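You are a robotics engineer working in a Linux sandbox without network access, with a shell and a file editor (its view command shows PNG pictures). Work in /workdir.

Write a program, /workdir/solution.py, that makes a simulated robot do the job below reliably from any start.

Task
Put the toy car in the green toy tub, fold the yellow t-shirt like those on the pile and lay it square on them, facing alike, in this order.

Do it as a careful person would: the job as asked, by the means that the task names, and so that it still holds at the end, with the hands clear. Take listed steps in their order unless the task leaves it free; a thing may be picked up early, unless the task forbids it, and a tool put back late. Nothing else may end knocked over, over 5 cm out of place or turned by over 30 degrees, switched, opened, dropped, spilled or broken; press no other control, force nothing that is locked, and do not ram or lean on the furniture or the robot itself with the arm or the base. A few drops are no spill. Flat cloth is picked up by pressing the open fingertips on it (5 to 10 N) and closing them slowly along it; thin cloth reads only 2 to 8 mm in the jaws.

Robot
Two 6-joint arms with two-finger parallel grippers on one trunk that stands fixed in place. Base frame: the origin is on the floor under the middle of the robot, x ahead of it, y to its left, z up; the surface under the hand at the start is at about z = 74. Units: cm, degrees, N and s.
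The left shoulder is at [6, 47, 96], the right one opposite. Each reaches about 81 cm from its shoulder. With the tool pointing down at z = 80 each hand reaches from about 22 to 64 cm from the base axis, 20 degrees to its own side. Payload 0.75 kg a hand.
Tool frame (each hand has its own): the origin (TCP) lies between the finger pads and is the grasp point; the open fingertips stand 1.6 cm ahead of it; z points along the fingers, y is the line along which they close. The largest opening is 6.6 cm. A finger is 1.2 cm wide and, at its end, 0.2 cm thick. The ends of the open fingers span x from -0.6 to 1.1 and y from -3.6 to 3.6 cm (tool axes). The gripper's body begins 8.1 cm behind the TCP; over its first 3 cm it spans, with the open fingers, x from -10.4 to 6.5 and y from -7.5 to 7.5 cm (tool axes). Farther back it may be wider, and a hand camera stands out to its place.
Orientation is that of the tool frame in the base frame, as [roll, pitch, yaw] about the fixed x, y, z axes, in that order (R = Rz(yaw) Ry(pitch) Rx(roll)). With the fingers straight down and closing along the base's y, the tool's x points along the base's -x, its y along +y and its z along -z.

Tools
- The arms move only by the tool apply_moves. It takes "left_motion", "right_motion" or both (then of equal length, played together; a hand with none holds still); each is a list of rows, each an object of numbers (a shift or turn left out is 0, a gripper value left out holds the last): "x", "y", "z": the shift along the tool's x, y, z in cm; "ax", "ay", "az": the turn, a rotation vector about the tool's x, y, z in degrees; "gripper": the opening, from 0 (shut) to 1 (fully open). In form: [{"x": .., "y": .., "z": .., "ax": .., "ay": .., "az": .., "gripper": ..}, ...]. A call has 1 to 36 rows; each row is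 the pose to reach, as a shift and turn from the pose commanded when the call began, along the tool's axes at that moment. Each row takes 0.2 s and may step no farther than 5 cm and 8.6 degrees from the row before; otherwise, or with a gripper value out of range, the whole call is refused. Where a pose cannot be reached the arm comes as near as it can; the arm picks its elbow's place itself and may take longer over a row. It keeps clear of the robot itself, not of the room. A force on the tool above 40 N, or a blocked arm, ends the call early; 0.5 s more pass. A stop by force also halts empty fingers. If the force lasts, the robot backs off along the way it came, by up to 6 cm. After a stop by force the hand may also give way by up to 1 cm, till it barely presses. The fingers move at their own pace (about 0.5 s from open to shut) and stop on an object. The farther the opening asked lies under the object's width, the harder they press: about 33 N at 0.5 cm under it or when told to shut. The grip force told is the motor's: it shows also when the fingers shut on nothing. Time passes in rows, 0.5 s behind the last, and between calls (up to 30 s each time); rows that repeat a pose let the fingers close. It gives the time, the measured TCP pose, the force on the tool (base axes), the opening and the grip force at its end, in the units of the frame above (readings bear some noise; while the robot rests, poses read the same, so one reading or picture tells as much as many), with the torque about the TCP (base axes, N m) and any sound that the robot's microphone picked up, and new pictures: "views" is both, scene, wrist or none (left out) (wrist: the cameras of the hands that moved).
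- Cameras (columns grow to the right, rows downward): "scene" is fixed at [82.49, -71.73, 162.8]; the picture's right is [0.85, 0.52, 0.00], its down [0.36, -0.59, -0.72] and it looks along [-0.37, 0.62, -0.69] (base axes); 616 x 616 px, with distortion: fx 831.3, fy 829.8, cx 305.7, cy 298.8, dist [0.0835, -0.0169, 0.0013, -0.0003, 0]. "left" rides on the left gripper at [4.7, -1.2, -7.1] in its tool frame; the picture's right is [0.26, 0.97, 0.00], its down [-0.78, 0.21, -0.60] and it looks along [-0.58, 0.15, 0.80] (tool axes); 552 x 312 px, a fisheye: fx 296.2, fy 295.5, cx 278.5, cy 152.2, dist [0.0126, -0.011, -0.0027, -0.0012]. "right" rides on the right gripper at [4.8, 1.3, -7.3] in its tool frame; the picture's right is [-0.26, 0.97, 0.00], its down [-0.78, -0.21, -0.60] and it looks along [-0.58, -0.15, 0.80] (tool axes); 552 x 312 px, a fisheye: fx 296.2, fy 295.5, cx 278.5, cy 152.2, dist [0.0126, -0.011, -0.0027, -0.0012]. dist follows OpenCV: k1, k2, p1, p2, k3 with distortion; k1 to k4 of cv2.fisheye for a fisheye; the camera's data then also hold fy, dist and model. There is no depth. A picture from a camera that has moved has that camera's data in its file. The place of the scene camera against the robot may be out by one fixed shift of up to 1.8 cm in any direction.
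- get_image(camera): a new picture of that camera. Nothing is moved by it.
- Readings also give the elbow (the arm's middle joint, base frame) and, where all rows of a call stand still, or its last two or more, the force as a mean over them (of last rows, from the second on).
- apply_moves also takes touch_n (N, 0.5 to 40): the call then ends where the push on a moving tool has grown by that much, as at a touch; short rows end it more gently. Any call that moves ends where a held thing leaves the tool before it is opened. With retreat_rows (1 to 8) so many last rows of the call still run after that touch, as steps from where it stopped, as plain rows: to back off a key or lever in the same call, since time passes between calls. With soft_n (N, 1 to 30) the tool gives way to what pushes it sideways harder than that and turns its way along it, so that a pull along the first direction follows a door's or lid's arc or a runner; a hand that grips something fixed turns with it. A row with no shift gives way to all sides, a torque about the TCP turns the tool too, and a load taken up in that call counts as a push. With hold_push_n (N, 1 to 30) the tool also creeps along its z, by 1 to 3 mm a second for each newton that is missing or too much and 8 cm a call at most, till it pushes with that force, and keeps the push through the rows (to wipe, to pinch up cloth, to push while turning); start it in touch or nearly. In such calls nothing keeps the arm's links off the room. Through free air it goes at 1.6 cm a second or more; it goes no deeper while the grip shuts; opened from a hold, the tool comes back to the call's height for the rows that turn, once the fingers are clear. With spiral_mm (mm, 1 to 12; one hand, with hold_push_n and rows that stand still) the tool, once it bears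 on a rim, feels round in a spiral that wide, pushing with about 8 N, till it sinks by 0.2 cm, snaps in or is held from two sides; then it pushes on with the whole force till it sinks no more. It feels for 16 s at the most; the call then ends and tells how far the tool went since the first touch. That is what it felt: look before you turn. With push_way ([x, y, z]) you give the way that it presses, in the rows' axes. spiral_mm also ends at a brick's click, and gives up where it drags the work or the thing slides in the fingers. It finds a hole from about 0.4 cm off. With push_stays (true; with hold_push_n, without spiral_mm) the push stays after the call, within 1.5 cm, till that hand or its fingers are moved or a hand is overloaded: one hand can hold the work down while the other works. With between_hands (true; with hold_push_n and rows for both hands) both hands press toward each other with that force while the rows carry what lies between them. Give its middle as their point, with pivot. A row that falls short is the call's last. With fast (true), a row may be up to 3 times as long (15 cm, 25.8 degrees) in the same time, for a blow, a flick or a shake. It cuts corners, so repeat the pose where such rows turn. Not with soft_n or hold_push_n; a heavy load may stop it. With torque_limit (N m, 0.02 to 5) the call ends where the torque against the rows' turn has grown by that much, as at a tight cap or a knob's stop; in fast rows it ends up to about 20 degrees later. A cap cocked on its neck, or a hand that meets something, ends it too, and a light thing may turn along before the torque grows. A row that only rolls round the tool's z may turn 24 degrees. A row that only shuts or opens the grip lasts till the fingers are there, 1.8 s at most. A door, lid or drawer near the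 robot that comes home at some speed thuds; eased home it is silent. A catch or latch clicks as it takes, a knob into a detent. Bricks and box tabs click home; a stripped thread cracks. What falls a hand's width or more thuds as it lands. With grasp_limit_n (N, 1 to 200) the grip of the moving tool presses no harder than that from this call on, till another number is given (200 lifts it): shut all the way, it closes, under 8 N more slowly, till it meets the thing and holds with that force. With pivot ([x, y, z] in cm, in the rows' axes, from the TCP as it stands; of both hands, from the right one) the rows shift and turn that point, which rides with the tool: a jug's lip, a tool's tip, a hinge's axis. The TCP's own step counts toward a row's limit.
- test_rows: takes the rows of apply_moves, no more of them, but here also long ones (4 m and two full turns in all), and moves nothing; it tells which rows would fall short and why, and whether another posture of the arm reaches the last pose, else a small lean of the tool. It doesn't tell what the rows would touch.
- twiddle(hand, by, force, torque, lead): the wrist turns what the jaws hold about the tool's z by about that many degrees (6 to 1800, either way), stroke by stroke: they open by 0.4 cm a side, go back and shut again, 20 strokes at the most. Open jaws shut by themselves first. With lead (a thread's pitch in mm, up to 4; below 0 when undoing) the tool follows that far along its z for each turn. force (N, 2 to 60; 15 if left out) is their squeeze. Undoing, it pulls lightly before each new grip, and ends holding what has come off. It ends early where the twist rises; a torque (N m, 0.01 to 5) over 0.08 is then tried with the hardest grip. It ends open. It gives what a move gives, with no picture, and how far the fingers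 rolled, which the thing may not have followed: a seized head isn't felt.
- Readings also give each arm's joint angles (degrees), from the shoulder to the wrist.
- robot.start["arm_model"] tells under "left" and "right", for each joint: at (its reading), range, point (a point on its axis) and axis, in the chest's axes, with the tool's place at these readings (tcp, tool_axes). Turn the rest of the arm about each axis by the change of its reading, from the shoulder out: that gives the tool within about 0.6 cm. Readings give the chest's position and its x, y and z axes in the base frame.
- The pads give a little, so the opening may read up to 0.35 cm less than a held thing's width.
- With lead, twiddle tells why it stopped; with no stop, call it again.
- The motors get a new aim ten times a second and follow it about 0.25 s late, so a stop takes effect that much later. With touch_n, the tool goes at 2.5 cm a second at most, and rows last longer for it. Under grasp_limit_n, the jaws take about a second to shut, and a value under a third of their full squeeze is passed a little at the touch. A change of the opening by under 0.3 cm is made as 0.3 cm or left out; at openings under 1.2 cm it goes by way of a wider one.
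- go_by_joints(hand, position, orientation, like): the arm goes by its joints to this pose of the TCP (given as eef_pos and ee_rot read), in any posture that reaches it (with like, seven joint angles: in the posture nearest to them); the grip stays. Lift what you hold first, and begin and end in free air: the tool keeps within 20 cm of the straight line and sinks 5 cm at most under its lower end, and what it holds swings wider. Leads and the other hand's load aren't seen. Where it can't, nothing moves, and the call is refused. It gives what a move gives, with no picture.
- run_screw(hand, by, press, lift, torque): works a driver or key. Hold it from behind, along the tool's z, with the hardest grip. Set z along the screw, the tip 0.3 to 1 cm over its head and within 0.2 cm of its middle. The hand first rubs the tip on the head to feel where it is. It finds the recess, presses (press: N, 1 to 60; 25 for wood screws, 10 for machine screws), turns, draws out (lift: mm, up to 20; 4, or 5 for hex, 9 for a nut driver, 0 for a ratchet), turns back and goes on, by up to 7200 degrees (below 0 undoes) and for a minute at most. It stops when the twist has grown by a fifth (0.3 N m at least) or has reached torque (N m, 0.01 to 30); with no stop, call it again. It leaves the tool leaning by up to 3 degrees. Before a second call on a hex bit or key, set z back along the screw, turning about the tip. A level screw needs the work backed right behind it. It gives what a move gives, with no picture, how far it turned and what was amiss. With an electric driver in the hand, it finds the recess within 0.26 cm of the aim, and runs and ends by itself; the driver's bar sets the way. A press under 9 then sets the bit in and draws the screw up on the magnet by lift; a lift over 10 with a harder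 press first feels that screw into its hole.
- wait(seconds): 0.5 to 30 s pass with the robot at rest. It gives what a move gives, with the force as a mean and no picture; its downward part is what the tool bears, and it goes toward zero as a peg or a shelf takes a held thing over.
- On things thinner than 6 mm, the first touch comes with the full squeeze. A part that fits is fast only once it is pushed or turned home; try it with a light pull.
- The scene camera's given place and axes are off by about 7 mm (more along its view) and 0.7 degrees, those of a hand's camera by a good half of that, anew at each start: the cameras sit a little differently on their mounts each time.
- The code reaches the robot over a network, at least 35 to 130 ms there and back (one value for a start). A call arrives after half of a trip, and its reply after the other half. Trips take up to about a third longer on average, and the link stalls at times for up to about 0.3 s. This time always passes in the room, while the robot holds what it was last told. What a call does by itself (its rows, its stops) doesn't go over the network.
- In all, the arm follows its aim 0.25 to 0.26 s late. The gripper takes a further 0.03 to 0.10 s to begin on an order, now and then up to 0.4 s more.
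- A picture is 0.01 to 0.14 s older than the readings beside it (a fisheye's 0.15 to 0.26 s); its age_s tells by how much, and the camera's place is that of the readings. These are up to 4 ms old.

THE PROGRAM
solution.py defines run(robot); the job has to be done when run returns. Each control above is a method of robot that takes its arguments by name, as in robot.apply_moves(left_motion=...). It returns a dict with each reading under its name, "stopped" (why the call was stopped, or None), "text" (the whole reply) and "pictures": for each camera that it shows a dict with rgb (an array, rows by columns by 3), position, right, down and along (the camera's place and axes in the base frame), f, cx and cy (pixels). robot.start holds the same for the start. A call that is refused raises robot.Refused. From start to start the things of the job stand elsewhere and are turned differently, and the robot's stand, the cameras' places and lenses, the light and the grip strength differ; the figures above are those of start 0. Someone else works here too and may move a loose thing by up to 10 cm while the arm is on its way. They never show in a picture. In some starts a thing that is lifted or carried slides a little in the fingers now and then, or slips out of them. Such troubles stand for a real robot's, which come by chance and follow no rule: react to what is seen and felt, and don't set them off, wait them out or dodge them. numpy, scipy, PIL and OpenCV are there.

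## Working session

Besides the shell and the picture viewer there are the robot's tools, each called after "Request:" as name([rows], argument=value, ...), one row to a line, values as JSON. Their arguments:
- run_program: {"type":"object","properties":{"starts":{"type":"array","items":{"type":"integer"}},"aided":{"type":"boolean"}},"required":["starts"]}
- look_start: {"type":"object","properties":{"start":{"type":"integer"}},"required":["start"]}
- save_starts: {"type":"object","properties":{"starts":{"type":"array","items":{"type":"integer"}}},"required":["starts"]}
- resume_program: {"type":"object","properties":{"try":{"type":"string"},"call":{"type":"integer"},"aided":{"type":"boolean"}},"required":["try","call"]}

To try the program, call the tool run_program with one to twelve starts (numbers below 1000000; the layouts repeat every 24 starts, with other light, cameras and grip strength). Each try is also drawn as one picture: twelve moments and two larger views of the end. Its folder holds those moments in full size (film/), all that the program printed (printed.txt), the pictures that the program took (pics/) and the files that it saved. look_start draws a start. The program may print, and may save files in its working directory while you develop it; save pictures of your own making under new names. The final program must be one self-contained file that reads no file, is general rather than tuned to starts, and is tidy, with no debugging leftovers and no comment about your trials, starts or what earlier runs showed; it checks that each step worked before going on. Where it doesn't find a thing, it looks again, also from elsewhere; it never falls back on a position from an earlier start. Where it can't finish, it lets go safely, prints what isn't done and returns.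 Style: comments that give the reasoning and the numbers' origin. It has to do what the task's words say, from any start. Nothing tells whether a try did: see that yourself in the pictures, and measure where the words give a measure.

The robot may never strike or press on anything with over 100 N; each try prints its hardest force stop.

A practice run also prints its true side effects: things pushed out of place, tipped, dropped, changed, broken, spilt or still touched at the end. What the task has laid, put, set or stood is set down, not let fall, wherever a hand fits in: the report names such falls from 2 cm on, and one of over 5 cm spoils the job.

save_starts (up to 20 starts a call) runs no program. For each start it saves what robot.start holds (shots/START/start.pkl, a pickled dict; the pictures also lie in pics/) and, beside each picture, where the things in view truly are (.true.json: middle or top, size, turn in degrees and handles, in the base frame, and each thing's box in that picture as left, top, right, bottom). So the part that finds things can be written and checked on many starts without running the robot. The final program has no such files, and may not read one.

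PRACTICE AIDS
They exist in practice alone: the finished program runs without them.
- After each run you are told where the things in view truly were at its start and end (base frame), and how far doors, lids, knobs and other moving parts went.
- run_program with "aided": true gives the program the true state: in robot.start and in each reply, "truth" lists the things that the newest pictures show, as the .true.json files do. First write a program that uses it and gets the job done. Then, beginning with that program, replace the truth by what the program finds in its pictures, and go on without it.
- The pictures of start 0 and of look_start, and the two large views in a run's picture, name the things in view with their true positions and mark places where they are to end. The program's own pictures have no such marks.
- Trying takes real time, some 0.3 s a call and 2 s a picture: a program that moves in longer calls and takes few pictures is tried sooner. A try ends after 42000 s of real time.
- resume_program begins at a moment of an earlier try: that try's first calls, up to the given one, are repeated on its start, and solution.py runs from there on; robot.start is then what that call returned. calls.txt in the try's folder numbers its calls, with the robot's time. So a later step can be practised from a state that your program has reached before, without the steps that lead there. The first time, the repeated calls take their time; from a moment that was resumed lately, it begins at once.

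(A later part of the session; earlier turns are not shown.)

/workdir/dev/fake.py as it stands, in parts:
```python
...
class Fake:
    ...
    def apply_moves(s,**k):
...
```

Request:
run_program(starts=[384,385,386,387,388,389,390,391,392,393,394,395])

```text
start 384: the program ran to its end; ended at 288 s after 159 calls; force stops 0; side effects: none; picture: runs/082_start384/film.png
truly, at the start (base frame, cm): toy car middle [36.4, 4.7, 76.2], turned 9.0 degrees; toy tub top [56.8, 14.3, 74.4], turned -116.0 degrees; yellow t-shirt middle [53.1, -23.9, 74.2], its own corners (two of the hem, then the upper outer ends) [[32.2, -43.3, 74.2], [28.1, -10.2, 74.2], [61.4, 2.5, 74.3], [67.6, -47.6, 74.3]], the middle of its top edge [73.2, -21.5, 74.2], 100% lying open; green toy tub middle [56.8, 14.3, 76.2], turned -116.0 degrees
truly, at the end (base frame, cm): toy car middle [57.1, 14.3, 76.6], turned 61.0 degrees; toy tub top [56.8, 14.3, 74.4], turned -116.0 degrees; yellow t-shirt middle [47.0, -66.8, 79.8], its own corners (two of the hem, then the upper outer ends) [[56.5, -66.7, 78.3], [53.6, -71.4, 79.3], [53.2, -63.5, 79.9], [50.4, -73.0, 80.7]], the middle of its top edge [56.5, -71.3, 78.6], 24% lying open; folded blue t-shirt middle [47.9, -66.8, 77.1], turned -109.0 degrees; folded red t-shirt middle [48.8, -66.6, 75.0], turned -111.0 degrees; green toy tub middle [56.8, 14.3, 76.2], turned -116.0 degrees
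The shirt is folded to 21.1 x 17.9 cm and lies within 1.4 cm of the pile's edges.

start 385: the program ran to its end; ended at 353 s after 190 calls; force stops 0; side effects: none; picture: runs/082_start385/film.png
truly, at the start (base frame, cm): toy car middle [44.7, 14.8, 76.2], turned -85.0 degrees; toy tub top [65.0, 18.6, 74.4], turned -72.0 degrees; yellow t-shirt middle [57.1, -18.2, 74.2], its own corners (two of the hem, then the upper outer ends) [[36.2, -37.6, 74.2], [32.1, -4.5, 74.2], [65.4, 8.2, 74.3], [71.6, -41.9, 74.3]], the middle of its top edge [77.2, -15.8, 74.2], 100% lying open; green toy tub middle [65.0, 18.6, 76.2], turned -72.0 degrees
truly, at the end (base frame, cm): toy car middle [64.8, 18.7, 76.6], turned -68.0 degrees; toy tub top [65.0, 18.6, 74.4], turned -72.0 degrees; yellow t-shirt middle [51.4, -60.3, 79.8], its own corners (two of the hem, then the upper outer ends) [[59.6, -58.7, 78.5], [59.8, -61.1, 78.7], [55.7, -55.3, 80.6], [58.1, -62.0, 80.7]], the middle of its top edge [61.9, -59.5, 78.6], 24% lying open; folded blue t-shirt middle [52.0, -59.9, 77.1], turned -82.0 degrees; folded red t-shirt middle [53.2, -58.8, 75.0], turned -84.0 degrees
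The shirt is folded to 21.2 x 17.3 cm and lies within 1.2 cm of the pile's edges.

start 386: the program ran to its end; ended at 299 s after 162 calls; force stops 0; side effects: none; picture: runs/082_start386/film.png
truly, at the start (base frame, cm): toy car middle [34.1, 5.4, 76.2], turned 75.0 degrees; toy tub top [47.3, 14.6, 74.4], turned -100.0 degrees; yellow t-shirt middle [49.2, -24.7, 74.2], its own corners (two of the hem, then the upper outer ends) [[28.9, -44.7, 74.2], [23.8, -11.8, 74.2], [56.7, 2.0, 74.3], [64.5, -47.8, 74.3]], the middle of its top edge [69.2, -21.5, 74.2], 100% lying open; green toy tub middle [47.3, 14.6, 76.2], turned -100.0 degrees
truly, at the end (base frame, cm): toy car middle [47.4, 14.5, 76.6], turned 81.0 degrees; toy tub top [47.3, 14.6, 74.4], turned -100.0 degrees; yellow t-shirt middle [36.9, -68.4, 79.6], its own corners (two of the hem, then the upper outer ends) [[44.8, -69.1, 78.3], [40.5, -68.0, 79.8], [42.1, -62.3, 78.7], [41.8, -73.3, 80.0]], the middle of its top edge [48.2, -68.6, 78.2], 26% lying open; green toy tub middle [47.3, 14.6, 76.2], turned -100.0 degrees; folded blue t-shirt middle [37.1, -67.7, 77.1], turned -96.0 degrees; folded red t-shirt middle [38.1, -68.0, 75.0], turned -99.0 degrees
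The shirt is folded to 22.4 x 18.2 cm and lies within 1.5 cm of the pile's edges.

start 387: the program ran to its end; ended at 361 s after 182 calls; force stops 0; side effects: none; picture: runs/082_start387/film.png
truly, at the start (base frame, cm): toy car middle [22.9, -3.1, 76.2], turned -28.0 degrees; toy tub top [43.2, 8.4, 74.4], turned -88.0 degrees; yellow t-shirt middle [48.1, -23.9, 74.2], its own corners (two of the hem, then the upper outer ends) [[27.2, -43.3, 74.2], [23.1, -10.2, 74.2], [56.4, 2.5, 74.3], [62.6, -47.5, 74.3]], the middle of its top edge [68.2, -21.4, 74.2], 100% lying open; green toy tub middle [43.2, 8.4, 76.2], turned -88.0 degrees
truly, at the end (base frame, cm): toy car middle [45.8, 10.1, 76.6], turned 94.0 degrees; toy tub top [46.0, 9.3, 74.4], turned -87.0 degrees; yellow t-shirt middle [44.1, -65.8, 79.7], its own corners (two of the hem, then the upper outer ends) [[52.2, -65.4, 79.2], [53.6, -66.3, 78.7], [48.0, -60.0, 79.4], [49.7, -67.7, 81.1]], the middle of its top edge [54.4, -63.6, 78.6], 25% lying open; folded blue t-shirt middle [44.8, -66.3, 77.1], turned -72.0 degrees; folded red t-shirt middle [45.7, -65.2, 75.0], turned -75.0 degrees; green toy tub middle [46.0, 9.3, 76.2], turned -87.0 degrees
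The shirt is folded to 21.6 x 18.2 cm and lies within 2.5 cm of the pile's edges.

start 388: the program ran to its end; ended at 272 s after 146 calls; force stops 0; side effects: none; picture: runs/082_start388/film.png
truly, at the start (base frame, cm): toy car middle [31.1, 11.9, 76.2], turned 154.0 degrees; toy tub top [48.1, 13.2, 74.4], turned -100.0 degrees; yellow t-shirt middle [53.1, -18.9, 74.2], its own corners (two of the hem, then the upper outer ends) [[32.2, -38.3, 74.2], [28.1, -5.2, 74.2], [61.4, 7.6, 74.3], [67.6, -42.5, 74.3]], the middle of its top edge [73.2, -16.4, 74.2], 100% lying open; green toy tub middle [48.1, 13.2, 76.2], turned -100.0 degrees
truly, at the end (base frame, cm): toy car middle [47.8, 13.4, 76.6], turned 80.0 degrees; toy tub top [48.1, 13.2, 74.4], turned -100.0 degrees; yellow t-shirt middle [49.0, -59.4, 79.6], its own corners (two of the hem, then the upper outer ends) [[57.5, -62.3, 79.5], [54.6, -61.8, 79.3], [54.1, -56.1, 79.0], [54.4, -63.9, 79.8]], the middle of its top edge [60.3, -61.0, 78.3], 27% lying open; folded blue t-shirt middle [50.0, -58.8, 77.1], turned -96.0 degrees; folded red t-shirt middle [51.0, -59.1, 75.0], turned -99.0 degrees; green toy tub middle [48.1, 13.2, 76.2], turned -100.0 degrees
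The shirt is folded to 22.1 x 18.7 cm and lies within 1.7 cm of the pile's edges.

start 389: the program ran to its end; ended at 303 s after 155 calls; force stops 0; side effects: none; picture: runs/082_start389/film.png
truly, at the start (base frame, cm): toy car middle [46.3, 12.7, 76.2], turned -65.0 degrees; toy tub top [64.2, 23.7, 74.4], turned -94.0 degrees; yellow t-shirt middle [58.1, -18.9, 74.2], its own corners (two of the hem, then the upper outer ends) [[37.2, -38.3, 74.2], [33.1, -5.2, 74.2], [66.4, 7.5, 74.3], [72.6, -42.6, 74.3]], the middle of its top edge [78.2, -16.5, 74.2], 100% lying open; green toy tub middle [64.2, 23.7, 76.2], turned -94.0 degrees
truly, at the end (base frame, cm): toy car middle [63.4, 23.7, 76.6], turned -82.0 degrees; toy tub top [63.8, 23.8, 74.4], turned -92.0 degrees; yellow t-shirt middle [49.9, -63.2, 79.5], its own corners (two of the hem, then the upper outer ends) [[57.1, -56.2, 79.1], [56.6, -61.7, 79.0], [53.4, -58.6, 79.4], [56.7, -63.5, 79.6]], the middle of its top edge [60.7, -58.7, 78.3], 27% lying open; folded blue t-shirt middle [50.6, -63.3, 77.1], turned -72.0 degrees; folded red t-shirt middle [51.5, -62.2, 75.0], turned -75.0 degrees; green toy tub middle [63.8, 23.8, 76.2], turned -92.0 degrees
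The shirt is folded to 22.5 x 18.5 cm and lies within 1.2 cm of the pile's edges.

start 390: the program ran to its end; ended at 374 s after 209 calls; force stops 0; side effects: none; picture: runs/082_start390/film.png
truly, at the start (base frame, cm): toy car middle [37.2, 13.2, 76.2], turned 60.0 degrees; toy tub top [49.0, -1.8, 74.4], turned -93.0 degrees; yellow t-shirt middle [58.8, -28.1, 74.2], its own corners (two of the hem, then the upper outer ends) [[37.8, -47.4, 74.2], [33.8, -14.4, 74.2], [67.2, -1.7, 74.3], [73.3, -51.8, 74.3]], the middle of its top edge [78.9, -25.7, 74.2], 100% lying open; green toy tub middle [49.0, -1.8, 76.2], turned -93.0 degrees
truly, at the end (base frame, cm): toy car middle [48.5, -1.6, 76.6], turned 87.0 degrees; toy tub top [49.0, -1.8, 74.4], turned -93.0 degrees; yellow t-shirt middle [50.5, -72.1, 79.6], its own corners (two of the hem, then the upper outer ends) [[59.6, -72.5, 78.5], [59.9, -75.5, 79.0], [54.9, -67.1, 79.2], [56.7, -74.6, 80.3]], the middle of its top edge [61.3, -70.7, 78.3], 26% lying open
The shirt is folded to 21.8 x 18.9 cm and lies within 1.5 cm of the pile's edges.

start 391: the program ran to its end; ended at 392 s after 213 calls; force stops 0; side effects: none; picture: runs/082_start391/film.png
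truly, at the start (base frame, cm): toy car middle [36.6, 20.1, 76.2], turned 141.0 degrees; toy tub top [49.7, 20.3, 74.4], turned -97.0 degrees; yellow t-shirt middle [58.1, -18.9, 74.2], its own corners (two of the hem, then the upper outer ends) [[37.2, -38.3, 74.2], [33.1, -5.2, 74.2], [66.4, 7.5, 74.3], [72.6, -42.6, 74.3]], the middle of its top edge [78.2, -16.5, 74.2], 100% lying open; green toy tub middle [49.7, 20.3, 76.2], turned -97.0 degrees
truly, at the end (base frame, cm): toy car middle [49.7, 19.0, 76.6], turned -97.0 degrees; toy tub top [49.7, 20.3, 74.4], turned -97.0 degrees; yellow t-shirt middle [57.2, -55.6, 79.7], its own corners (two of the hem, then the upper outer ends) [[66.7, -52.3, 79.0], [66.4, -55.4, 78.8], [61.1, -51.1, 79.1], [63.3, -56.0, 80.7]], the middle of its top edge [67.7, -55.8, 78.7], 25% lying open; green toy tub middle [49.7, 20.3, 76.2], turned -97.0 degrees; folded blue t-shirt middle [58.2, -56.0, 77.1], turned -86.0 degrees; folded red t-shirt middle [59.5, -55.3, 75.0], turned -88.0 degrees
The shirt is folded to 21.5 x 18.9 cm and lies within 0.7 cm of the pile's edges.

start 392: the program ran to its end; ended at 285 s after 153 calls; force stops 0; side effects: none; picture: runs/082_start392/film.png
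truly, at the start (base frame, cm): toy car middle [29.4, 6.4, 76.2], turned -46.0 degrees; toy tub top [48.9, 13.0, 74.4], turned -103.0 degrees; yellow t-shirt middle [48.1, -23.9, 74.2], its own corners (two of the hem, then the upper outer ends) [[27.2, -43.3, 74.2], [23.1, -10.2, 74.2], [56.4, 2.5, 74.3], [62.6, -47.6, 74.3]], the middle of its top edge [68.2, -21.5, 74.2], 100% lying open; green toy tub middle [48.9, 13.0, 76.2], turned -103.0 degrees
truly, at the end (base frame, cm): toy car middle [48.7, 12.6, 76.6], turned 78.0 degrees; toy tub top [48.9, 13.0, 74.4], turned -103.0 degrees; yellow t-shirt middle [37.0, -62.2, 79.6], its own corners (two of the hem, then the upper outer ends) [[45.9, -62.2, 78.7], [45.7, -64.9, 78.8], [41.9, -57.8, 79.4], [41.3, -66.9, 80.5]], the middle of its top edge [47.9, -62.8, 78.3], 25% lying open; folded blue t-shirt middle [37.1, -62.3, 77.1], turned -90.0 degrees; folded red t-shirt middle [38.1, -62.0, 75.0], turned -92.0 degrees; green toy tub middle [48.9, 13.0, 76.2], turned -103.0 degrees
The shirt is folded to 21.3 x 18.1 cm and lies within 1.4 cm of the pile's edges.

start 393: the program ran to its end; ended at 332 s after 180 calls; force stops 0; side effects: none; picture: runs/082_start393/film.png
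truly, at the start (base frame, cm): toy car middle [38.5, 17.3, 76.2], turned -74.0 degrees; toy tub top [56.8, 15.8, 74.4], turned -86.0 degrees; yellow t-shirt middle [50.2, -24.7, 74.2], its own corners (two of the hem, then the upper outer ends) [[29.1, -43.9, 74.2], [25.3, -10.8, 74.2], [58.8, 1.6, 74.3], [64.4, -48.5, 74.3]], the middle of its top edge [70.4, -22.5, 74.2], 100% lying open; green toy tub middle [56.8, 15.8, 76.2], turned -86.0 degrees; folded blue t-shirt middle [43.1, -59.9, 77.1], turned -103.0 degrees; folded red t-shirt middle [44.0, -60.0, 75.0], turned -105.0 degrees
truly, at the end (base frame, cm): toy car middle [56.5, 15.9, 76.6], turned -87.0 degrees; toy tub top [56.8, 15.8, 74.4], turned -86.0 degrees; yellow t-shirt middle [43.0, -60.5, 79.8], its own corners (two of the hem, then the upper outer ends) [[52.3, -59.2, 79.1], [50.6, -61.7, 79.8], [50.2, -59.1, 80.3], [47.1, -66.0, 81.1]], the middle of its top edge [52.0, -64.2, 78.3], 24% lying open; folded blue t-shirt middle [43.1, -59.9, 77.1], turned -103.0 degrees; folded red t-shirt middle [44.0, -60.0, 75.0], turned -105.0 degrees; green toy tub middle [56.8, 15.8, 76.2], turned -86.0 degrees
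The shirt is folded to 21.6 x 17.1 cm and lies within 1.7 cm of the pile's edges.

start 394: the program ran to its end; ended at 286 s after 156 calls; force stops 0; side effects: none; picture: runs/082_start394/film.png
truly, at the start (base frame, cm): toy car middle [38.5, 15.1, 76.2], turned -146.0 degrees; toy tub top [54.1, 12.3, 74.4], turned -96.0 degrees; yellow t-shirt middle [59.9, -24.9, 74.2], its own corners (two of the hem, then the upper outer ends) [[38.7, -44.0, 74.2], [35.1, -10.9, 74.2], [68.6, 1.4, 74.3], [74.1, -48.7, 74.3]], the middle of its top edge [80.1, -22.7, 74.2], 100% lying open; green toy tub middle [54.1, 12.3, 76.2], turned -96.0 degrees
truly, at the end (base frame, cm): toy car middle [53.2, 12.3, 76.6], turned -97.0 degrees; toy tub top [54.1, 12.3, 74.4], turned -96.0 degrees; yellow t-shirt middle [45.1, -66.9, 79.6], its own corners (two of the hem, then the upper outer ends) [[55.8, -64.2, 78.3], [52.6, -69.4, 79.3], [49.6, -61.7, 79.3], [49.4, -71.1, 79.6]], the middle of its top edge [56.2, -67.9, 78.3], 25% lying open; folded blue t-shirt middle [46.7, -67.0, 77.1], turned -95.0 degrees; green toy tub middle [54.1, 12.3, 76.2], turned -96.0 degrees; folded red t-shirt middle [47.7, -67.2, 75.0], turned -98.0 degrees
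The shirt is folded to 21.2 x 18.8 cm and lies within 0.7 cm of the pile's edges.

start 395: the program ran to its end; ended at 297 s after 160 calls; force stops 0; side effects: none; picture: runs/082_start395/film.png
truly, at the start (base frame, cm): toy car middle [41.1, -6.3, 76.2], turned 83.0 degrees; toy tub top [55.3, 9.4, 74.4], turned -56.0 degrees; yellow t-shirt middle [47.3, -30.1, 74.2], its own corners (two of the hem, then the upper outer ends) [[26.1, -49.1, 74.2], [22.5, -16.0, 74.2], [56.1, -3.8, 74.3], [61.4, -54.0, 74.3]], the middle of its top edge [67.5, -28.0, 74.2], 100% lying open; green toy tub middle [55.3, 9.4, 76.2], turned -56.0 degrees
truly, at the end (base frame, cm): toy car middle [54.7, 9.4, 76.6], turned 123.0 degrees; toy tub top [55.3, 9.4, 74.4], turned -56.0 degrees; yellow t-shirt middle [49.1, -74.3, 79.6], its own corners (two of the hem, then the upper outer ends) [[56.4, -69.3, 78.4], [56.3, -70.6, 79.3], [51.1, -67.7, 79.2], [56.0, -75.2, 80.3]], the middle of its top edge [58.0, -67.0, 78.0], 27% lying open; green toy tub middle [55.3, 9.4, 76.2], turned -56.0 degrees
The shirt is folded to 21.7 x 19.1 cm and lies within 1.6 cm of the pile's edges.
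```

```bash
cd /workdir; for d in runs/082_*; do [ -d keep/$(basename $d) ] || cp -r $d/pics keep/$(basename $d); done; python3 dev/meas.py 082; ls keep/082_start387 | grep png | head -50 | tr '\n' ' '
```

```text
384 box 21.1 x 17.9 turn -3.5 mid [ 0.4 -0.8] a -10.4 11.2 left [7.9 7.8 nan nan 7.6] right [ 8.1  7.9  9.1 10.   8.9] looks 5
385 box 21.2 x 17.3 turn -1.0 mid [ 0.4 -0.7] a -10.3 11.2 left [7.9 7.9 7.9 7.8 7.7] right [8.7 8.7 9.1 9.4 9.1] looks 6
386 box 22.4 x 18.2 turn 3.0 mid [ 0.7 -0.6] a -10.2 11.9 left [7.1 7.1 7.7 8.2 8.9] right [9.2 9.5 9.7 9.2 9.2] looks 5
387 box 21.6 x 18.2 turn -8.5 mid [0.3 0.8] a -10.5 11.8 left [9.8 9.7 9.5 9.5 9. ] right [6.6 7.2 7.7 9.  9.4] looks 4
388 box 22.1 x 18.7 turn -4.0 mid [ 0.3 -0.6] a -11.3 11.8 left [8.5 8.4 8.2 8.3 8.2] right [8.3 9.6 9.8 9.9 9.5] looks 4
389 box 22.5 x 18.5 turn 1.0 mid [0.7 0.3] a -10.7 12.1 left [8.9 9.1 9.5 9.6 9.6] right [8.6 8.5 8.9 8.8 8.8] looks 4
390 box 21.8 x 18.9 turn -5.5 mid [-0.4  0. ] a -11.3 11.3 left [9.2 9.2 9.1 9.1 8.7] right [7.3 8.  9.3 9.9 9.7] looks 4
391 box 21.5 x 18.9 turn 0.5 mid [0.5 0.1] a -10.4 11.2 left [8.7 8.8 9.  9.4 9.5] right [8.4 8.5 9.1 9.3 9. ] looks 9
392 box 21.3 x 18.1 turn -2.0 mid [ 0.9 -0.2] a -9.8 11.8 left [8.8 8.9 8.6 8.7 8.3] right [7.9 8.2 8.5 9.3 9.4] looks 4
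393 box 21.6 x 17.1 turn -1.0 mid [ 1.2 -1.2] a -9.7 12.1 left [7.3 7.4 7.4 7.3 7.1] right [9.  9.4 9.7 9.7 8.8] looks 5
394 box 21.2 x 18.8 turn -1.0 mid [-0.1  0. ] a -10.9 10.6 left [8.3 8.8 9.1 9.3 9.2] right [8.5 8.8 9.2 9.4 9.4] looks 4
395 box 21.7 x 19.1 turn 3.0 mid [ 0.8 -0.4] a -10.4 11.5 left [6.5 7.  7.7 8.6 9.5] right [9.8 9.6 9.5 9.6 9.4] looks 5
000_left.png 000_right.png 000_scene.png 002_right.png 004_right.png 007_right.png 009_right.png 013_left.png 016_left.png 017_scene.png 019_left.png 022_left.png 025_left.png 034_scene.png 057_scene.png 060_left.png 062_left.png 065_left.png 073_scene.png 079_scene.png 081_left.png 083_scene.png 084_right.png 086_right.png 089_right.png 101_right.png 104_right.png 116_right.png 118_right.png 131_right.png 133_right.png 145_right.png 147_right.png 156_right.png 169_right.png 170_scene.png 171_right.png 173_right.png 175_right.png 176_scene.png 185_right.png 186_scene.png 206_right.png 214_right.png 
```

View /workdir/runs/082_start387/film.png

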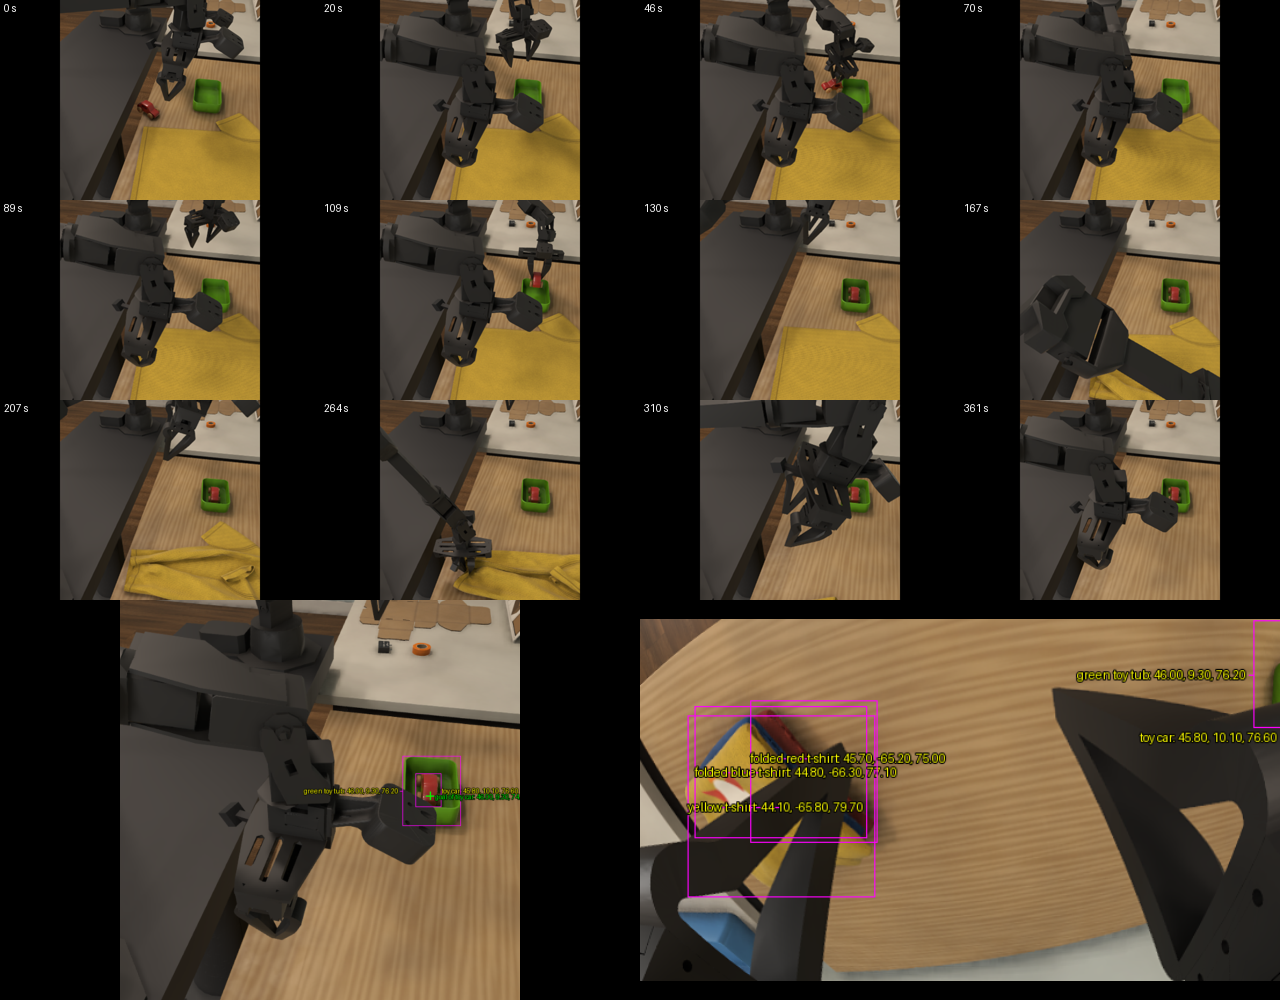

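```bash
cd /workdir; cp dev/s.jpg dev/s2.jpg; sed -n 22,62p runs/082_start387/calls.txt | tr '\n' ';'; python3 - <<'E'
import cv2,numpy as np
d='/workdir/keep/082_start387/'
a=[cv2.resize(cv2.imread(d+n+'_scene.png')[120:400,300:580],None,fx=1.48,fy=1.48,interpolation=cv2.INTER_CUBIC)[:414,:414] for n in('017','034','057','073')]
b=[cv2.imread(d+n+'_left.png') for n in('019','022','025','060','062','065')]
cv2.imwrite('/workdir/dev/s.jpg',np.vstack([np.hstack(a),np.hstack(b[:3]),np.hstack(b[3:])]))
E
```

```text
22 34.4 s apply_moves;23 36.0 s apply_moves;24 38.1 s apply_moves;25 45.9 s apply_moves;26 48.5 s apply_moves;27 48.7 s get_image;28 49.5 s apply_moves;29 57.4 s apply_moves;30 60.0 s apply_moves;31 63.6 s apply_moves;32 64.8 s apply_moves;33 66.5 s apply_moves;34 68.0 s apply_moves;35 69.7 s apply_moves;36 71.2 s apply_moves;37 72.7 s apply_moves;38 74.1 s apply_moves;39 75.5 s apply_moves;40 76.8 s apply_moves;41 78.3 s apply_moves;42 79.6 s apply_moves;43 81.1 s apply_moves;44 82.3 s apply_moves;45 82.4 s get_image;46 88.5 s apply_moves;47 88.6 s get_image;48 91.7 s apply_moves;49 91.8 s get_image;50 96.5 s apply_moves;51 96.6 s get_image;52 99.6 s apply_moves;53 100.9 s apply_moves;54 102.7 s apply_moves;55 104.3 s apply_moves;56 108.9 s apply_moves;57 109.0 s get_image;58 112.5 s apply_moves;59 113.5 s apply_moves;60 114.9 s apply_moves;61 116.4 s apply_moves;62 116.5 s get_image;
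```

View /workdir/dev/s.jpg

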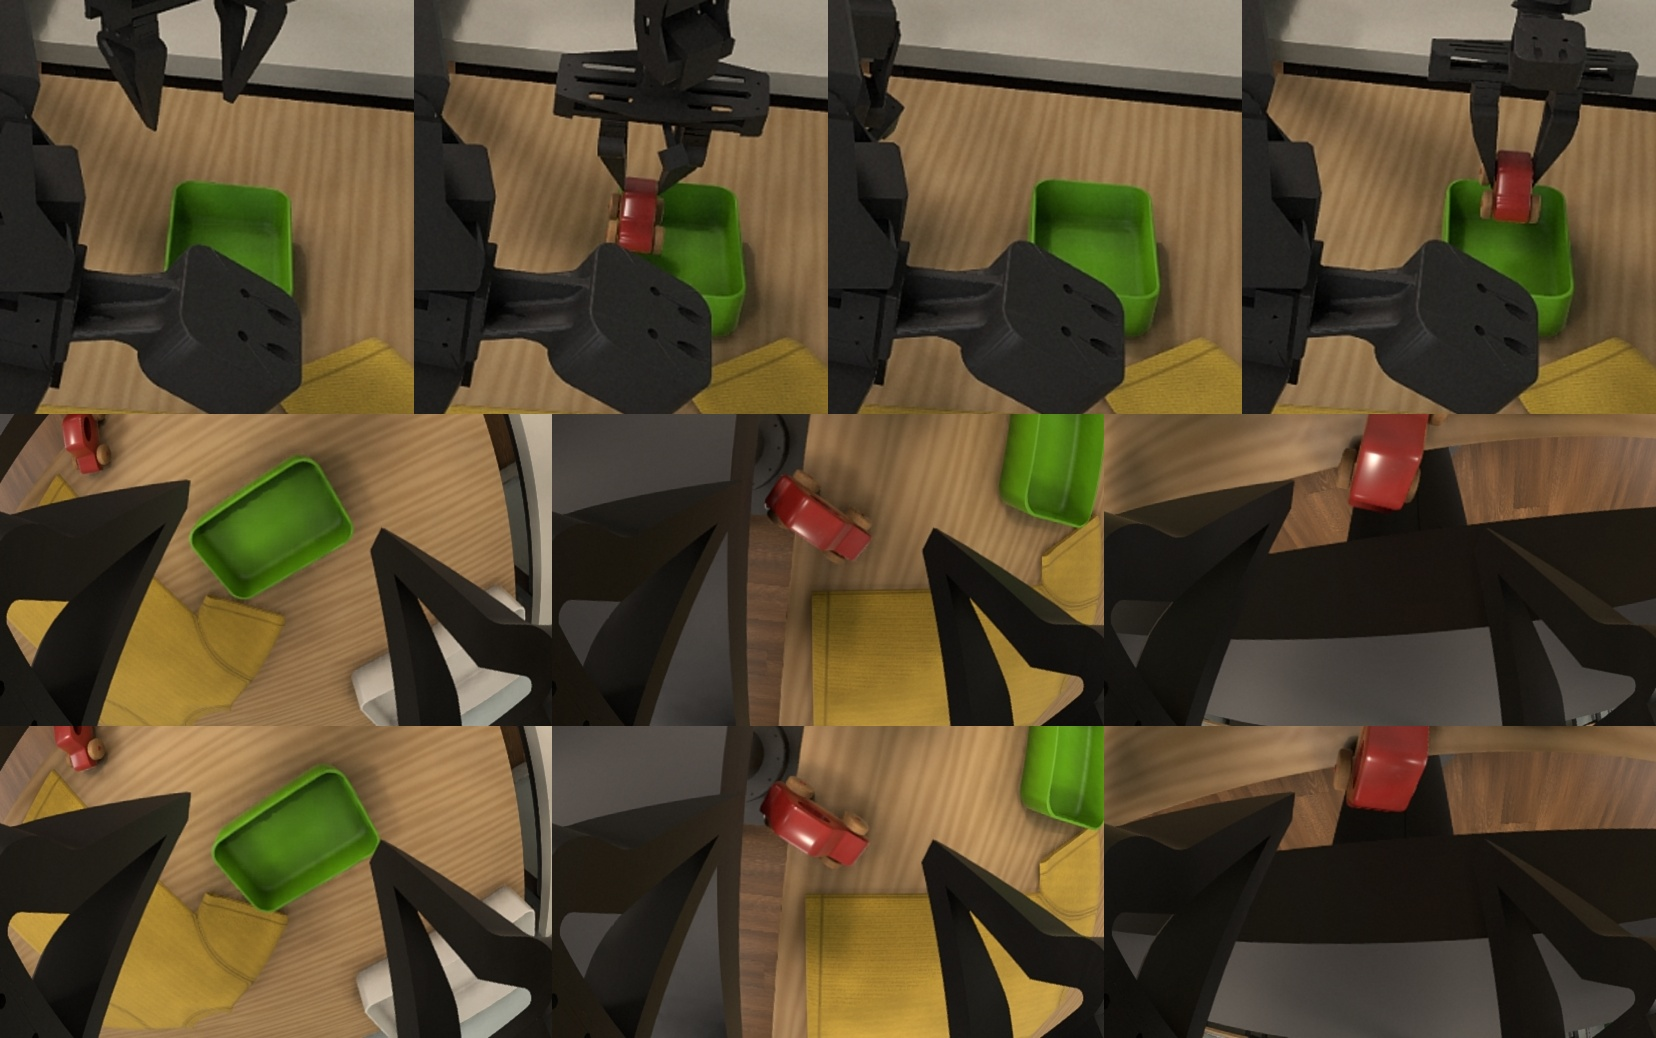

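View /workdir/dev/s2.jpg

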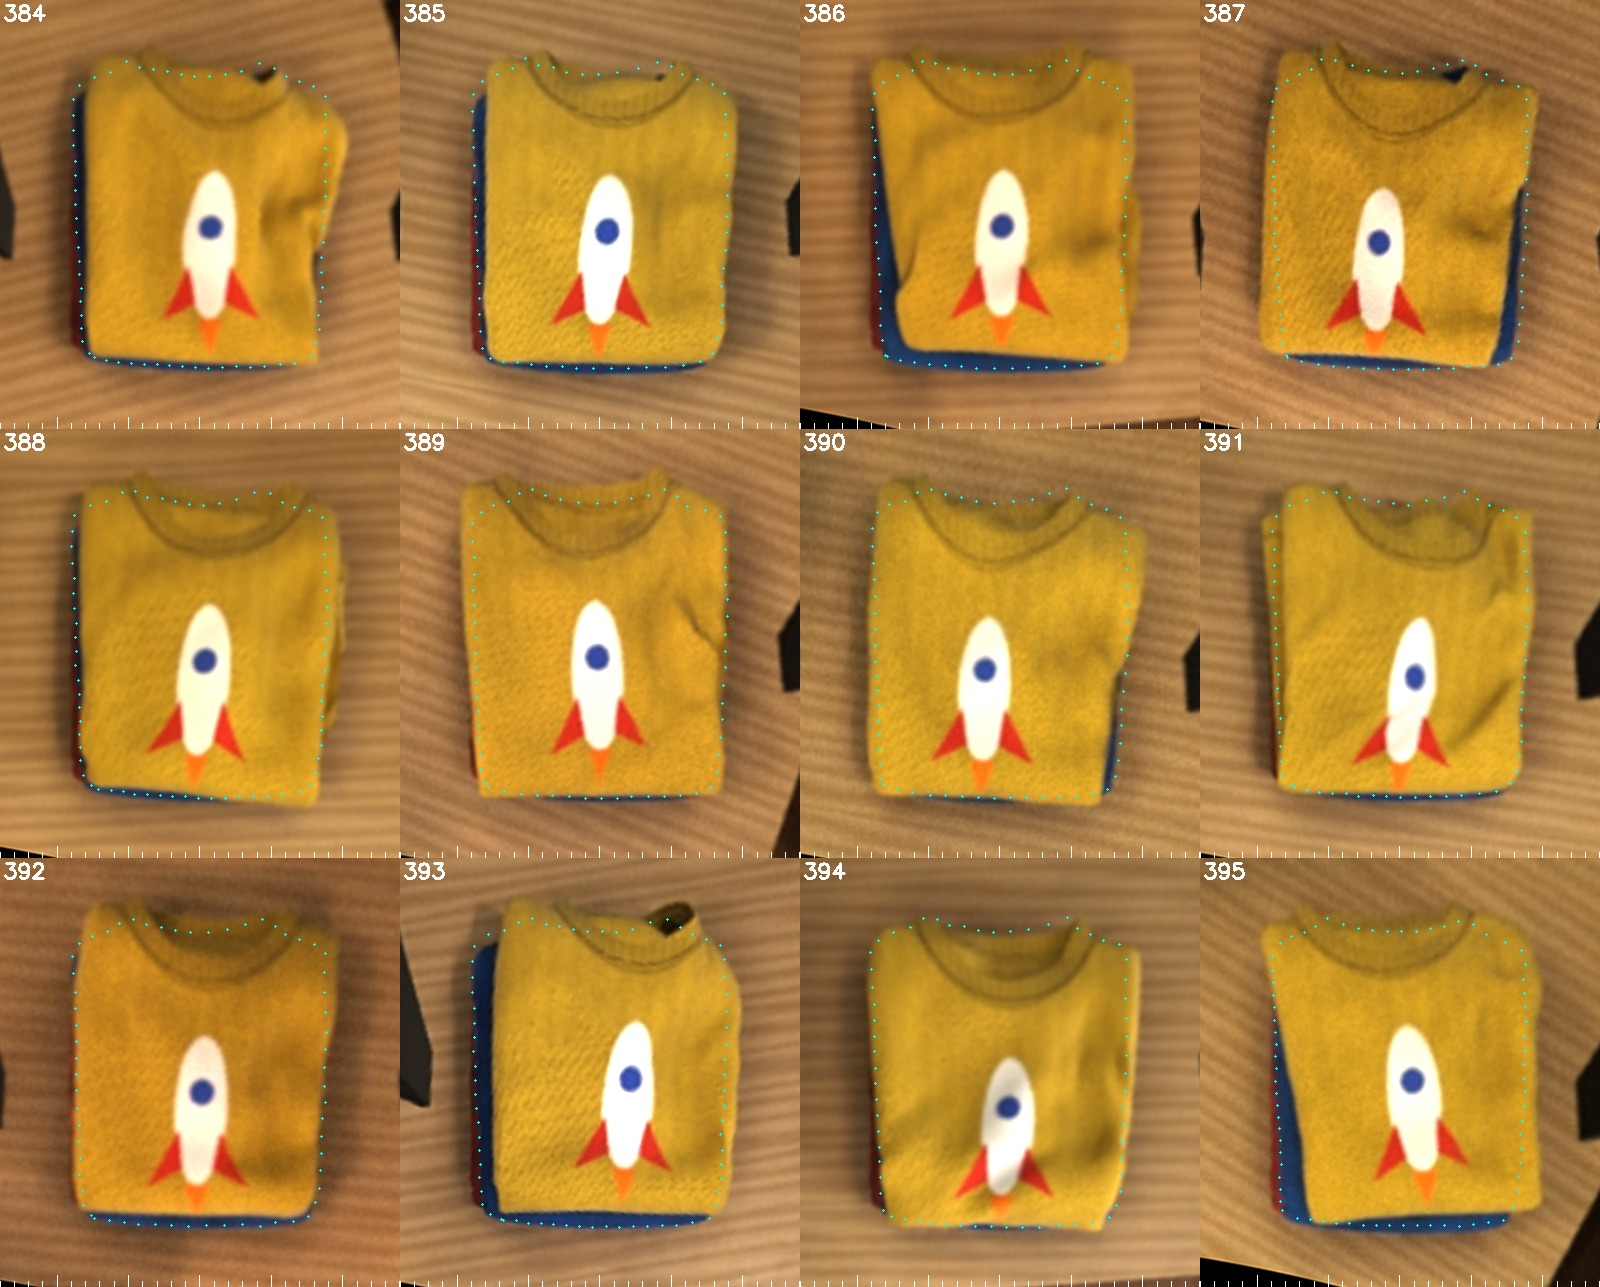

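```bash
cd /workdir; ls runs/082_start387/film; python3 - <<'E'
import cv2,numpy as np,glob
F=sorted(glob.glob('/workdir/runs/082_start387/film/*'))
F=[f for f in F if f.endswith(('png','jpg'))]
a=[cv2.resize(cv2.imread(f)[80:400,260:580],None,fx=1.6,fy=1.6,interpolation=cv2.INTER_CUBIC) for f in (F[1],F[2],F[3])]
cv2.imwrite('/workdir/dev/s.jpg',np.hstack(a))
E
cat dev/fk.sh; ls dev/*.py
```

```text
00_0s.png
01_20s.png
02_46s.png
03_70s.png
04_89s.png
05_109s.png
06_130s.png
07_167s.png
08_207s.png
09_264s.png
10_310s.png
11_361s.png
#!/bin/bash
# dry run of solution.py on the given layouts (default all), in parallel; prints warnings and chosen log lines
L=${L:-$(seq 0 23)}
echo $L | tr ' ' '\n' | xargs -P $(nproc) -I{} sh -c 'FK=/tmp/fk/{} OMP_NUM_THREADS=1 OPENBLAS_NUM_THREADS=1 python3 /workdir/dev/fake.py {} > /tmp/fk/out{}.txt 2>&1'
for n in $L; do echo "$(tail -4 /tmp/fk/out$n.txt | tr '\n' ' ') $(grep -hE "${1:-NOT DONE}" /tmp/fk/$n/log.txt 2>/dev/null | tr '\n' ' ')" | cut -c1-260; done
dev/all.py
dev/ba.py
dev/bat.py
dev/brief.py
dev/build.py
dev/cam.py
dev/dry.py
dev/e1.py
dev/e2.py
dev/e3.py
dev/e4.py
dev/e5.py
dev/e6.py
dev/e7.py
dev/ends.py
dev/fake.py
dev/final_060.py
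dev/final_062.py
dev/final_072.py
dev/final_076.py
dev/final_079.py
dev/final_082.py
dev/fit0.py
dev/hb.py
dev/hs.py
dev/kin.py
dev/lib0.py
dev/lib1.py
dev/meas.py
dev/mont.py
dev/ms.py
dev/ms2.py
dev/rep.py
dev/rot.py
dev/row.py
dev/rs.py
dev/seq.py
dev/sheet.py
dev/st.py
dev/stage.py
dev/strips.py
dev/sum.py
dev/sv.py
dev/te.py
dev/top.py
dev/tops.py
dev/tz.py
dev/us.py
dev/view.py
dev/xb.py
dev/xr.py
dev/xr2.py
```

View /workdir/dev/s.jpg

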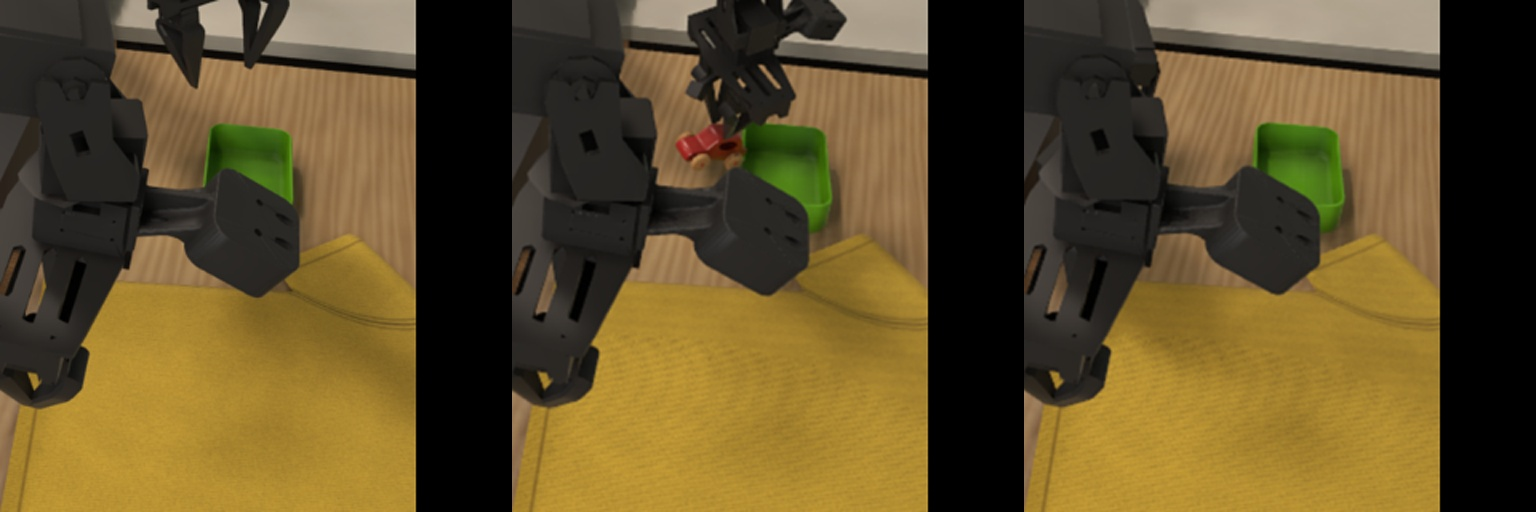

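```bash
cd /workdir; python3 - <<'E'
import re,glob,json,os
# tub displacement over all kept runs is only in the replies; list what the folders hold
print(os.listdir('runs/082_start387'))
E
sed -n 1,80p dev/fake.py
```

```text
['film', 'calls.txt', 'solution.py', 'printed.txt', 'pics', 'film.png']
"""kinematic stand-in with flat drawings of the things: checks that the program runs and its rows are legal"""
import pickle,sys,json,os,numpy as np,cv2
from scipy.spatial.transform import Rotation as Rot
PILES={3: (45.0, -66.0, 18.9), 5: (50.7, -63.5, 18.6), 10: (45.8, -66.8, -4.6), 11: (47.6, -73.6, 27.7), 12: (40.0, -51.2, -20.0), 16: (41.4, -64.3, -5), 22: (49.7, -69.2, 13), 2: (36.4, -68.0, -5.6), 8: (37.1, -62.3, 0), 9: (43.1, -59.9, -13), 0: (47.1, -66.6, -18.0), 23: (42.2, -67.8, -21), 13: (41.0, -63.6, 15.3), 14: (50.0, -62.2, 13.3), 4: (49.5, -59.2, -5.6), 1: (51.3, -60.0, 9.0), 17: (52.3, -63.6, 7.4), 6: (51.6,-71.6,7.7), 7: (57.3,-56.2,4.8), 15: (42.8,-59.7,4.1), 18: (42.2,-60.2,14.6), 19: (44.8,-66.5,-12.9), 20: (48.8,-54.1,3.1), 21: (41.7,-54.5,19.6)}
class Fake:
    class Refused(Exception): pass
    def __init__(s,n,G):
        s.G=G; s.start=pickle.load(open(f'/workdir/shots/{n}/start.pkl','rb')); T={}
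        for c in('scene','left','right'):
            for t in json.load(open(f'/workdir/shots/{n}/pics/000_{c}.true.json'))['things']: T[t['name']]=t
        F=G['Frame']; t=T['yellow t-shirt']; c=np.array(t['own_corners'])[:,:2]; o=(c[0]+c[1])/2; s.shirt=F(o,G['azimuth'](np.array(t['neck'][:2])-o))
        s.car=F(T['toy car']['centre'],T['toy car']['yaw']); s.tub=F(T['green toy tub']['centre'],T['green toy tub']['yaw']); p=PILES.get(n,(48,-67,10)); s.pile=F(p,p[2])
        s.s=dict(s.start); s.t=0; s.stage=0; s.rel={}; s.cams=s.start['pictures']; s.rays={}; s.held=None
        for h in('left','right'):
            p,R=s.pose(h); c=s.cams[h]; s.rel[h]=(R.inv().apply(c['position']-p),R.inv().apply([c['right'],c['down'],c['along']]))
        s.start=dict(s.start,pictures={c:s.get_image(c)['pictures'][c] for c in s.cams})
    def pose(s,h): return np.array(s.s[h+'_eef_pos']),Rot.from_euler('xyz',s.s[h+'_ee_rot'],degrees=True)
    def apply_moves(s,**k):
        for h in('left','right'):
            rows=k.get(h+'_motion')
            if not rows: continue
            assert len(rows)<=36; n=len(rows)
            p0,R0=s.pose(h); d0=np.zeros(3);r0=Rot.identity(); was=s.s[h+'_opening']; tips=[]
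            for r in rows:
                d=np.array([r.get(a,0) for a in'xyz']); q=Rot.from_rotvec(np.radians([r.get(a,0) for a in('ax','ay','az')]))
                assert np.linalg.norm(d-d0)<=5 and np.degrees((r0.inv()*q).magnitude())<=8.6,(d,d0); d0,r0=d,q
                assert 0<=r['gripper']<=1; s.s[h+'_opening']=max(.6 if h=='right' else 2.5,r['gripper']*6.6); s.s[h+'_grasp_force']=30.*(r['gripper']==0)
                tips.append((p0+R0.apply(d)+(R0*q).apply([0,0,1.6]),(R0*q).as_matrix()))
            bad=[i for i,t in enumerate(tips) if not s.arms[h].reaches(*t,59.6) and not 116<s.arms[h].posture(*t)[0][2]<123]
            if bad: print('  !! reach',h,round(s.t),bad,np.round(tips[bad[0]][0]),np.round(s.arms[h].posture(*tips[bad[0]])[0]))
            s.s[h+'_eef_pos']=list(p0+R0.apply(d0)); s.s[h+'_ee_rot']=list((R0*r0).as_euler('xyz',degrees=True)); F=s.G['Frame']; tip=tips[-1][0]
            if 'hold_push_n' in k and was>6 and s.s[h+'_opening']>6 and tip[2]<77:
                q=(R0*r0*R0.inv()).as_rotvec()[2]; t0=p0+R0.apply([0,0,1.6]); s.shirt=F(tip+Rot.from_rotvec([0,0,q]).apply(np.append(s.shirt.origin,t0[2])-t0),s.shirt.yaw+np.degrees(q))
            if h=='left' and was==2.5 and s.s[h+'_opening']>3: s.car=F(tip,s.tub.yaw)
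            if h=='right' and was==.6 and s.s[h+'_opening']>2:
                s.stage+=1
                if s.stage==5: s.shirt=s.shirt.moved(s.shirt.local(tip)[0]-36+32,0)
                if s.stage==6: s.shirt=s.pile
        s.t+=.2*n+.6; s.s.update(time=round(s.t,1),stopped=None,text=''); return dict(s.s)
    def get_image(s,camera):
        G=s.G; c=dict(s.cams[camera])
        if camera!='scene':
            p,R=s.pose(camera); c['position']=p+R.apply(s.rel[camera][0]); c['right'],c['down'],c['along']=R.apply(s.rel[camera][1])
        class O: fault=np.zeros(6)
        v=G['View'](c,O,np.eye(6)); im=np.zeros_like(c['rgb']); im[:]=(170,135,92); S=G['SHIRT']; rect=lambda l,w:np.array([(-l,-w),(l,-w),(l,w),(-l,w),(-l,-w)])/2
        shape=[S,np.vstack([[(0,0),(0,-8),(10,-9)],S[2:]]),np.vstack([[(0,0),(0,-9),(43,-9)],S[6:]]),np.vstack([[(0,0),(0,-9),(43,-9)],S[6:-2],[(10,9),(0,8),(0,0)]]),np.vstack([[(0,0),(0,-9),(43,-9)],S[6:14],[(43,9),(0,9),(0,0)]]),G["FOLDED"]][min(s.stage,5)]
        for fr,ch,z,col in((s.pile,G['FOLDED'],77.7,(65,85,120)),(s.shirt,shape,74.3 if s.stage<6 else 79.2,(180,140,48)),(s.tub,rect(15,10),78.3,(80,125,30)),(s.car,rect(8.8,2.8),76.7,(130,45,38))):
            pts=np.vstack([np.linspace(fr.at(*a,z),fr.at(*b,z),30) for a,b in zip(ch,ch[1:])]); uv=v.pixels(pts); uv=uv[uv[:,0]>-999]
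            if len(uv)>3: cv2.fillPoly(im,[np.round(uv*16).astype(np.int32)],col,cv2.LINE_AA,4)
        if camera!='scene':
            for f in([(178,120),(186,140),(165,312),(0,312),(0,215)],[(360,72),(552,105),(552,312),(455,312),(362,100)]):
                f=np.array(f,np.int32)
                if camera=='left': f[:,0]=552-f[:,0]
                cv2.fillPoly(im,[f],(48,44,42))
        c['rgb']=im; return dict(stopped=None,text='',pictures={camera:c})
if __name__=='__main__':
    D=os.environ.get('FK','/tmp/fk'); os.makedirs(D,exist_ok=True); os.chdir(D); src=open('/workdir/solution.py').read()
    for n in sys.argv[1:]:
        g={}; exec(compile(src,'/workdir/solution.py','exec'),g); f=Fake(int(n),g); f.arms={h:g['Arm'](f,h) for h in('left','right')}; g['run'](f); print(n,'t',round(f.t),'stage',f.stage)
```

```bash
cd /workdir; cat > solution.py <<'E'
import numpy as np
from scipy.spatial.transform import Rotation as R
def show(r):
    print(r['time'], r['left_eef_pos'], [(t['name'], t.get('centre')) for t in r.get('truth', []) if t['name'] in ('toy car', 'green toy tub')])
def run(robot):
    r = robot.apply_moves(left_motion=[{'x': 0}], views='scene'); show(r)
    for d in [(0, 0, 4.5)] + [(4.06, 2.3, 0)] * 5:
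        v = R.from_euler('xyz', r['left_ee_rot'], degrees=True).inv().apply(d)
        r = robot.apply_moves(left_motion=[dict(zip('xyz', map(float, v * k))) for k in (.25, .5, .75, 1)], views='scene'); show(r)
E
python3 -c "compile(open('solution.py').read(),'s','exec')"
```

```text
(no output)
```

Request:
resume_program(try="082_start387", call=24, aided=true)

```text
start 387: the program ran to its end; ended at 48 s after 7 calls; force stops 0; side effects: te car is still touched; picture: runs/083_start387/film.png
truly, at the start (base frame, cm): toy car middle [22.9, -3.1, 76.2], turned -28.0 degrees; toy tub top [43.2, 8.4, 74.4], turned -88.0 degrees; yellow t-shirt middle [48.1, -23.9, 74.2], its own corners (two of the hem, then the upper outer ends) [[27.2, -43.3, 74.2], [23.1, -10.2, 74.2], [56.4, 2.5, 74.3], [62.6, -47.5, 74.3]], the middle of its top edge [68.2, -21.4, 74.2], 100% lying open; green toy tub middle [43.2, 8.4, 76.2], turned -88.0 degrees
truly, at the end (base frame, cm): toy car middle [42.4, 7.9, 87.5], turned -29.0 degrees; toy tub top [43.2, 8.4, 74.4], turned -88.0 degrees; yellow t-shirt middle [48.1, -23.9, 74.2], its own corners (two of the hem, then the upper outer ends) [[27.2, -43.3, 74.2], [23.1, -10.2, 74.2], [56.4, 2.5, 74.3], [62.6, -47.5, 74.3]], the middle of its top edge [68.2, -21.4, 74.2], 100% lying open; green toy tub middle [43.2, 8.4, 76.2], turned -88.0 degrees; folded blue t-shirt middle [44.8, -66.3, 77.1], turned -72.0 degrees; folded red t-shirt middle [45.7, -65.2, 75.0], turned -75.0 degrees; white washing basket middle [80.5, 21.0, 77.5], turned -86.0 degrees
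38.9 [23.18, -2.54, 85.64] [('toy car', [22.8, -2.6, 82.1]), ('green toy tub', [43.2, 8.4, 76.2])]
40.4 [23.21, -2.49, 89.92] [('toy car', [22.8, -2.5, 86.3]), ('green toy tub', [43.2, 8.4, 76.2])]
41.9 [27.31, -0.42, 90.29] [('toy car', [27.0, -0.6, 86.4]), ('green toy tub', [43.2, 8.4, 76.2])]
43.3 [31.34, 1.86, 90.38] [('toy car', [31.0, 1.7, 86.5]), ('green toy tub', [43.2, 8.4, 76.2])]
44.8 [35.42, 4.14, 91.37] [('toy car', [35.2, 4.0, 87.4]), ('green toy tub', [43.2, 8.4, 76.2])]
46.3 [39.41, 6.39, 91.35] [('toy car', [39.2, 6.2, 87.5]), ('green toy tub', [43.2, 8.4, 76.2])]
47.7 [42.52, 8.16, 91.34] [('toy car', [42.4, 7.9, 87.5]), ('green toy tub', [43.2, 8.4, 76.2])]
```

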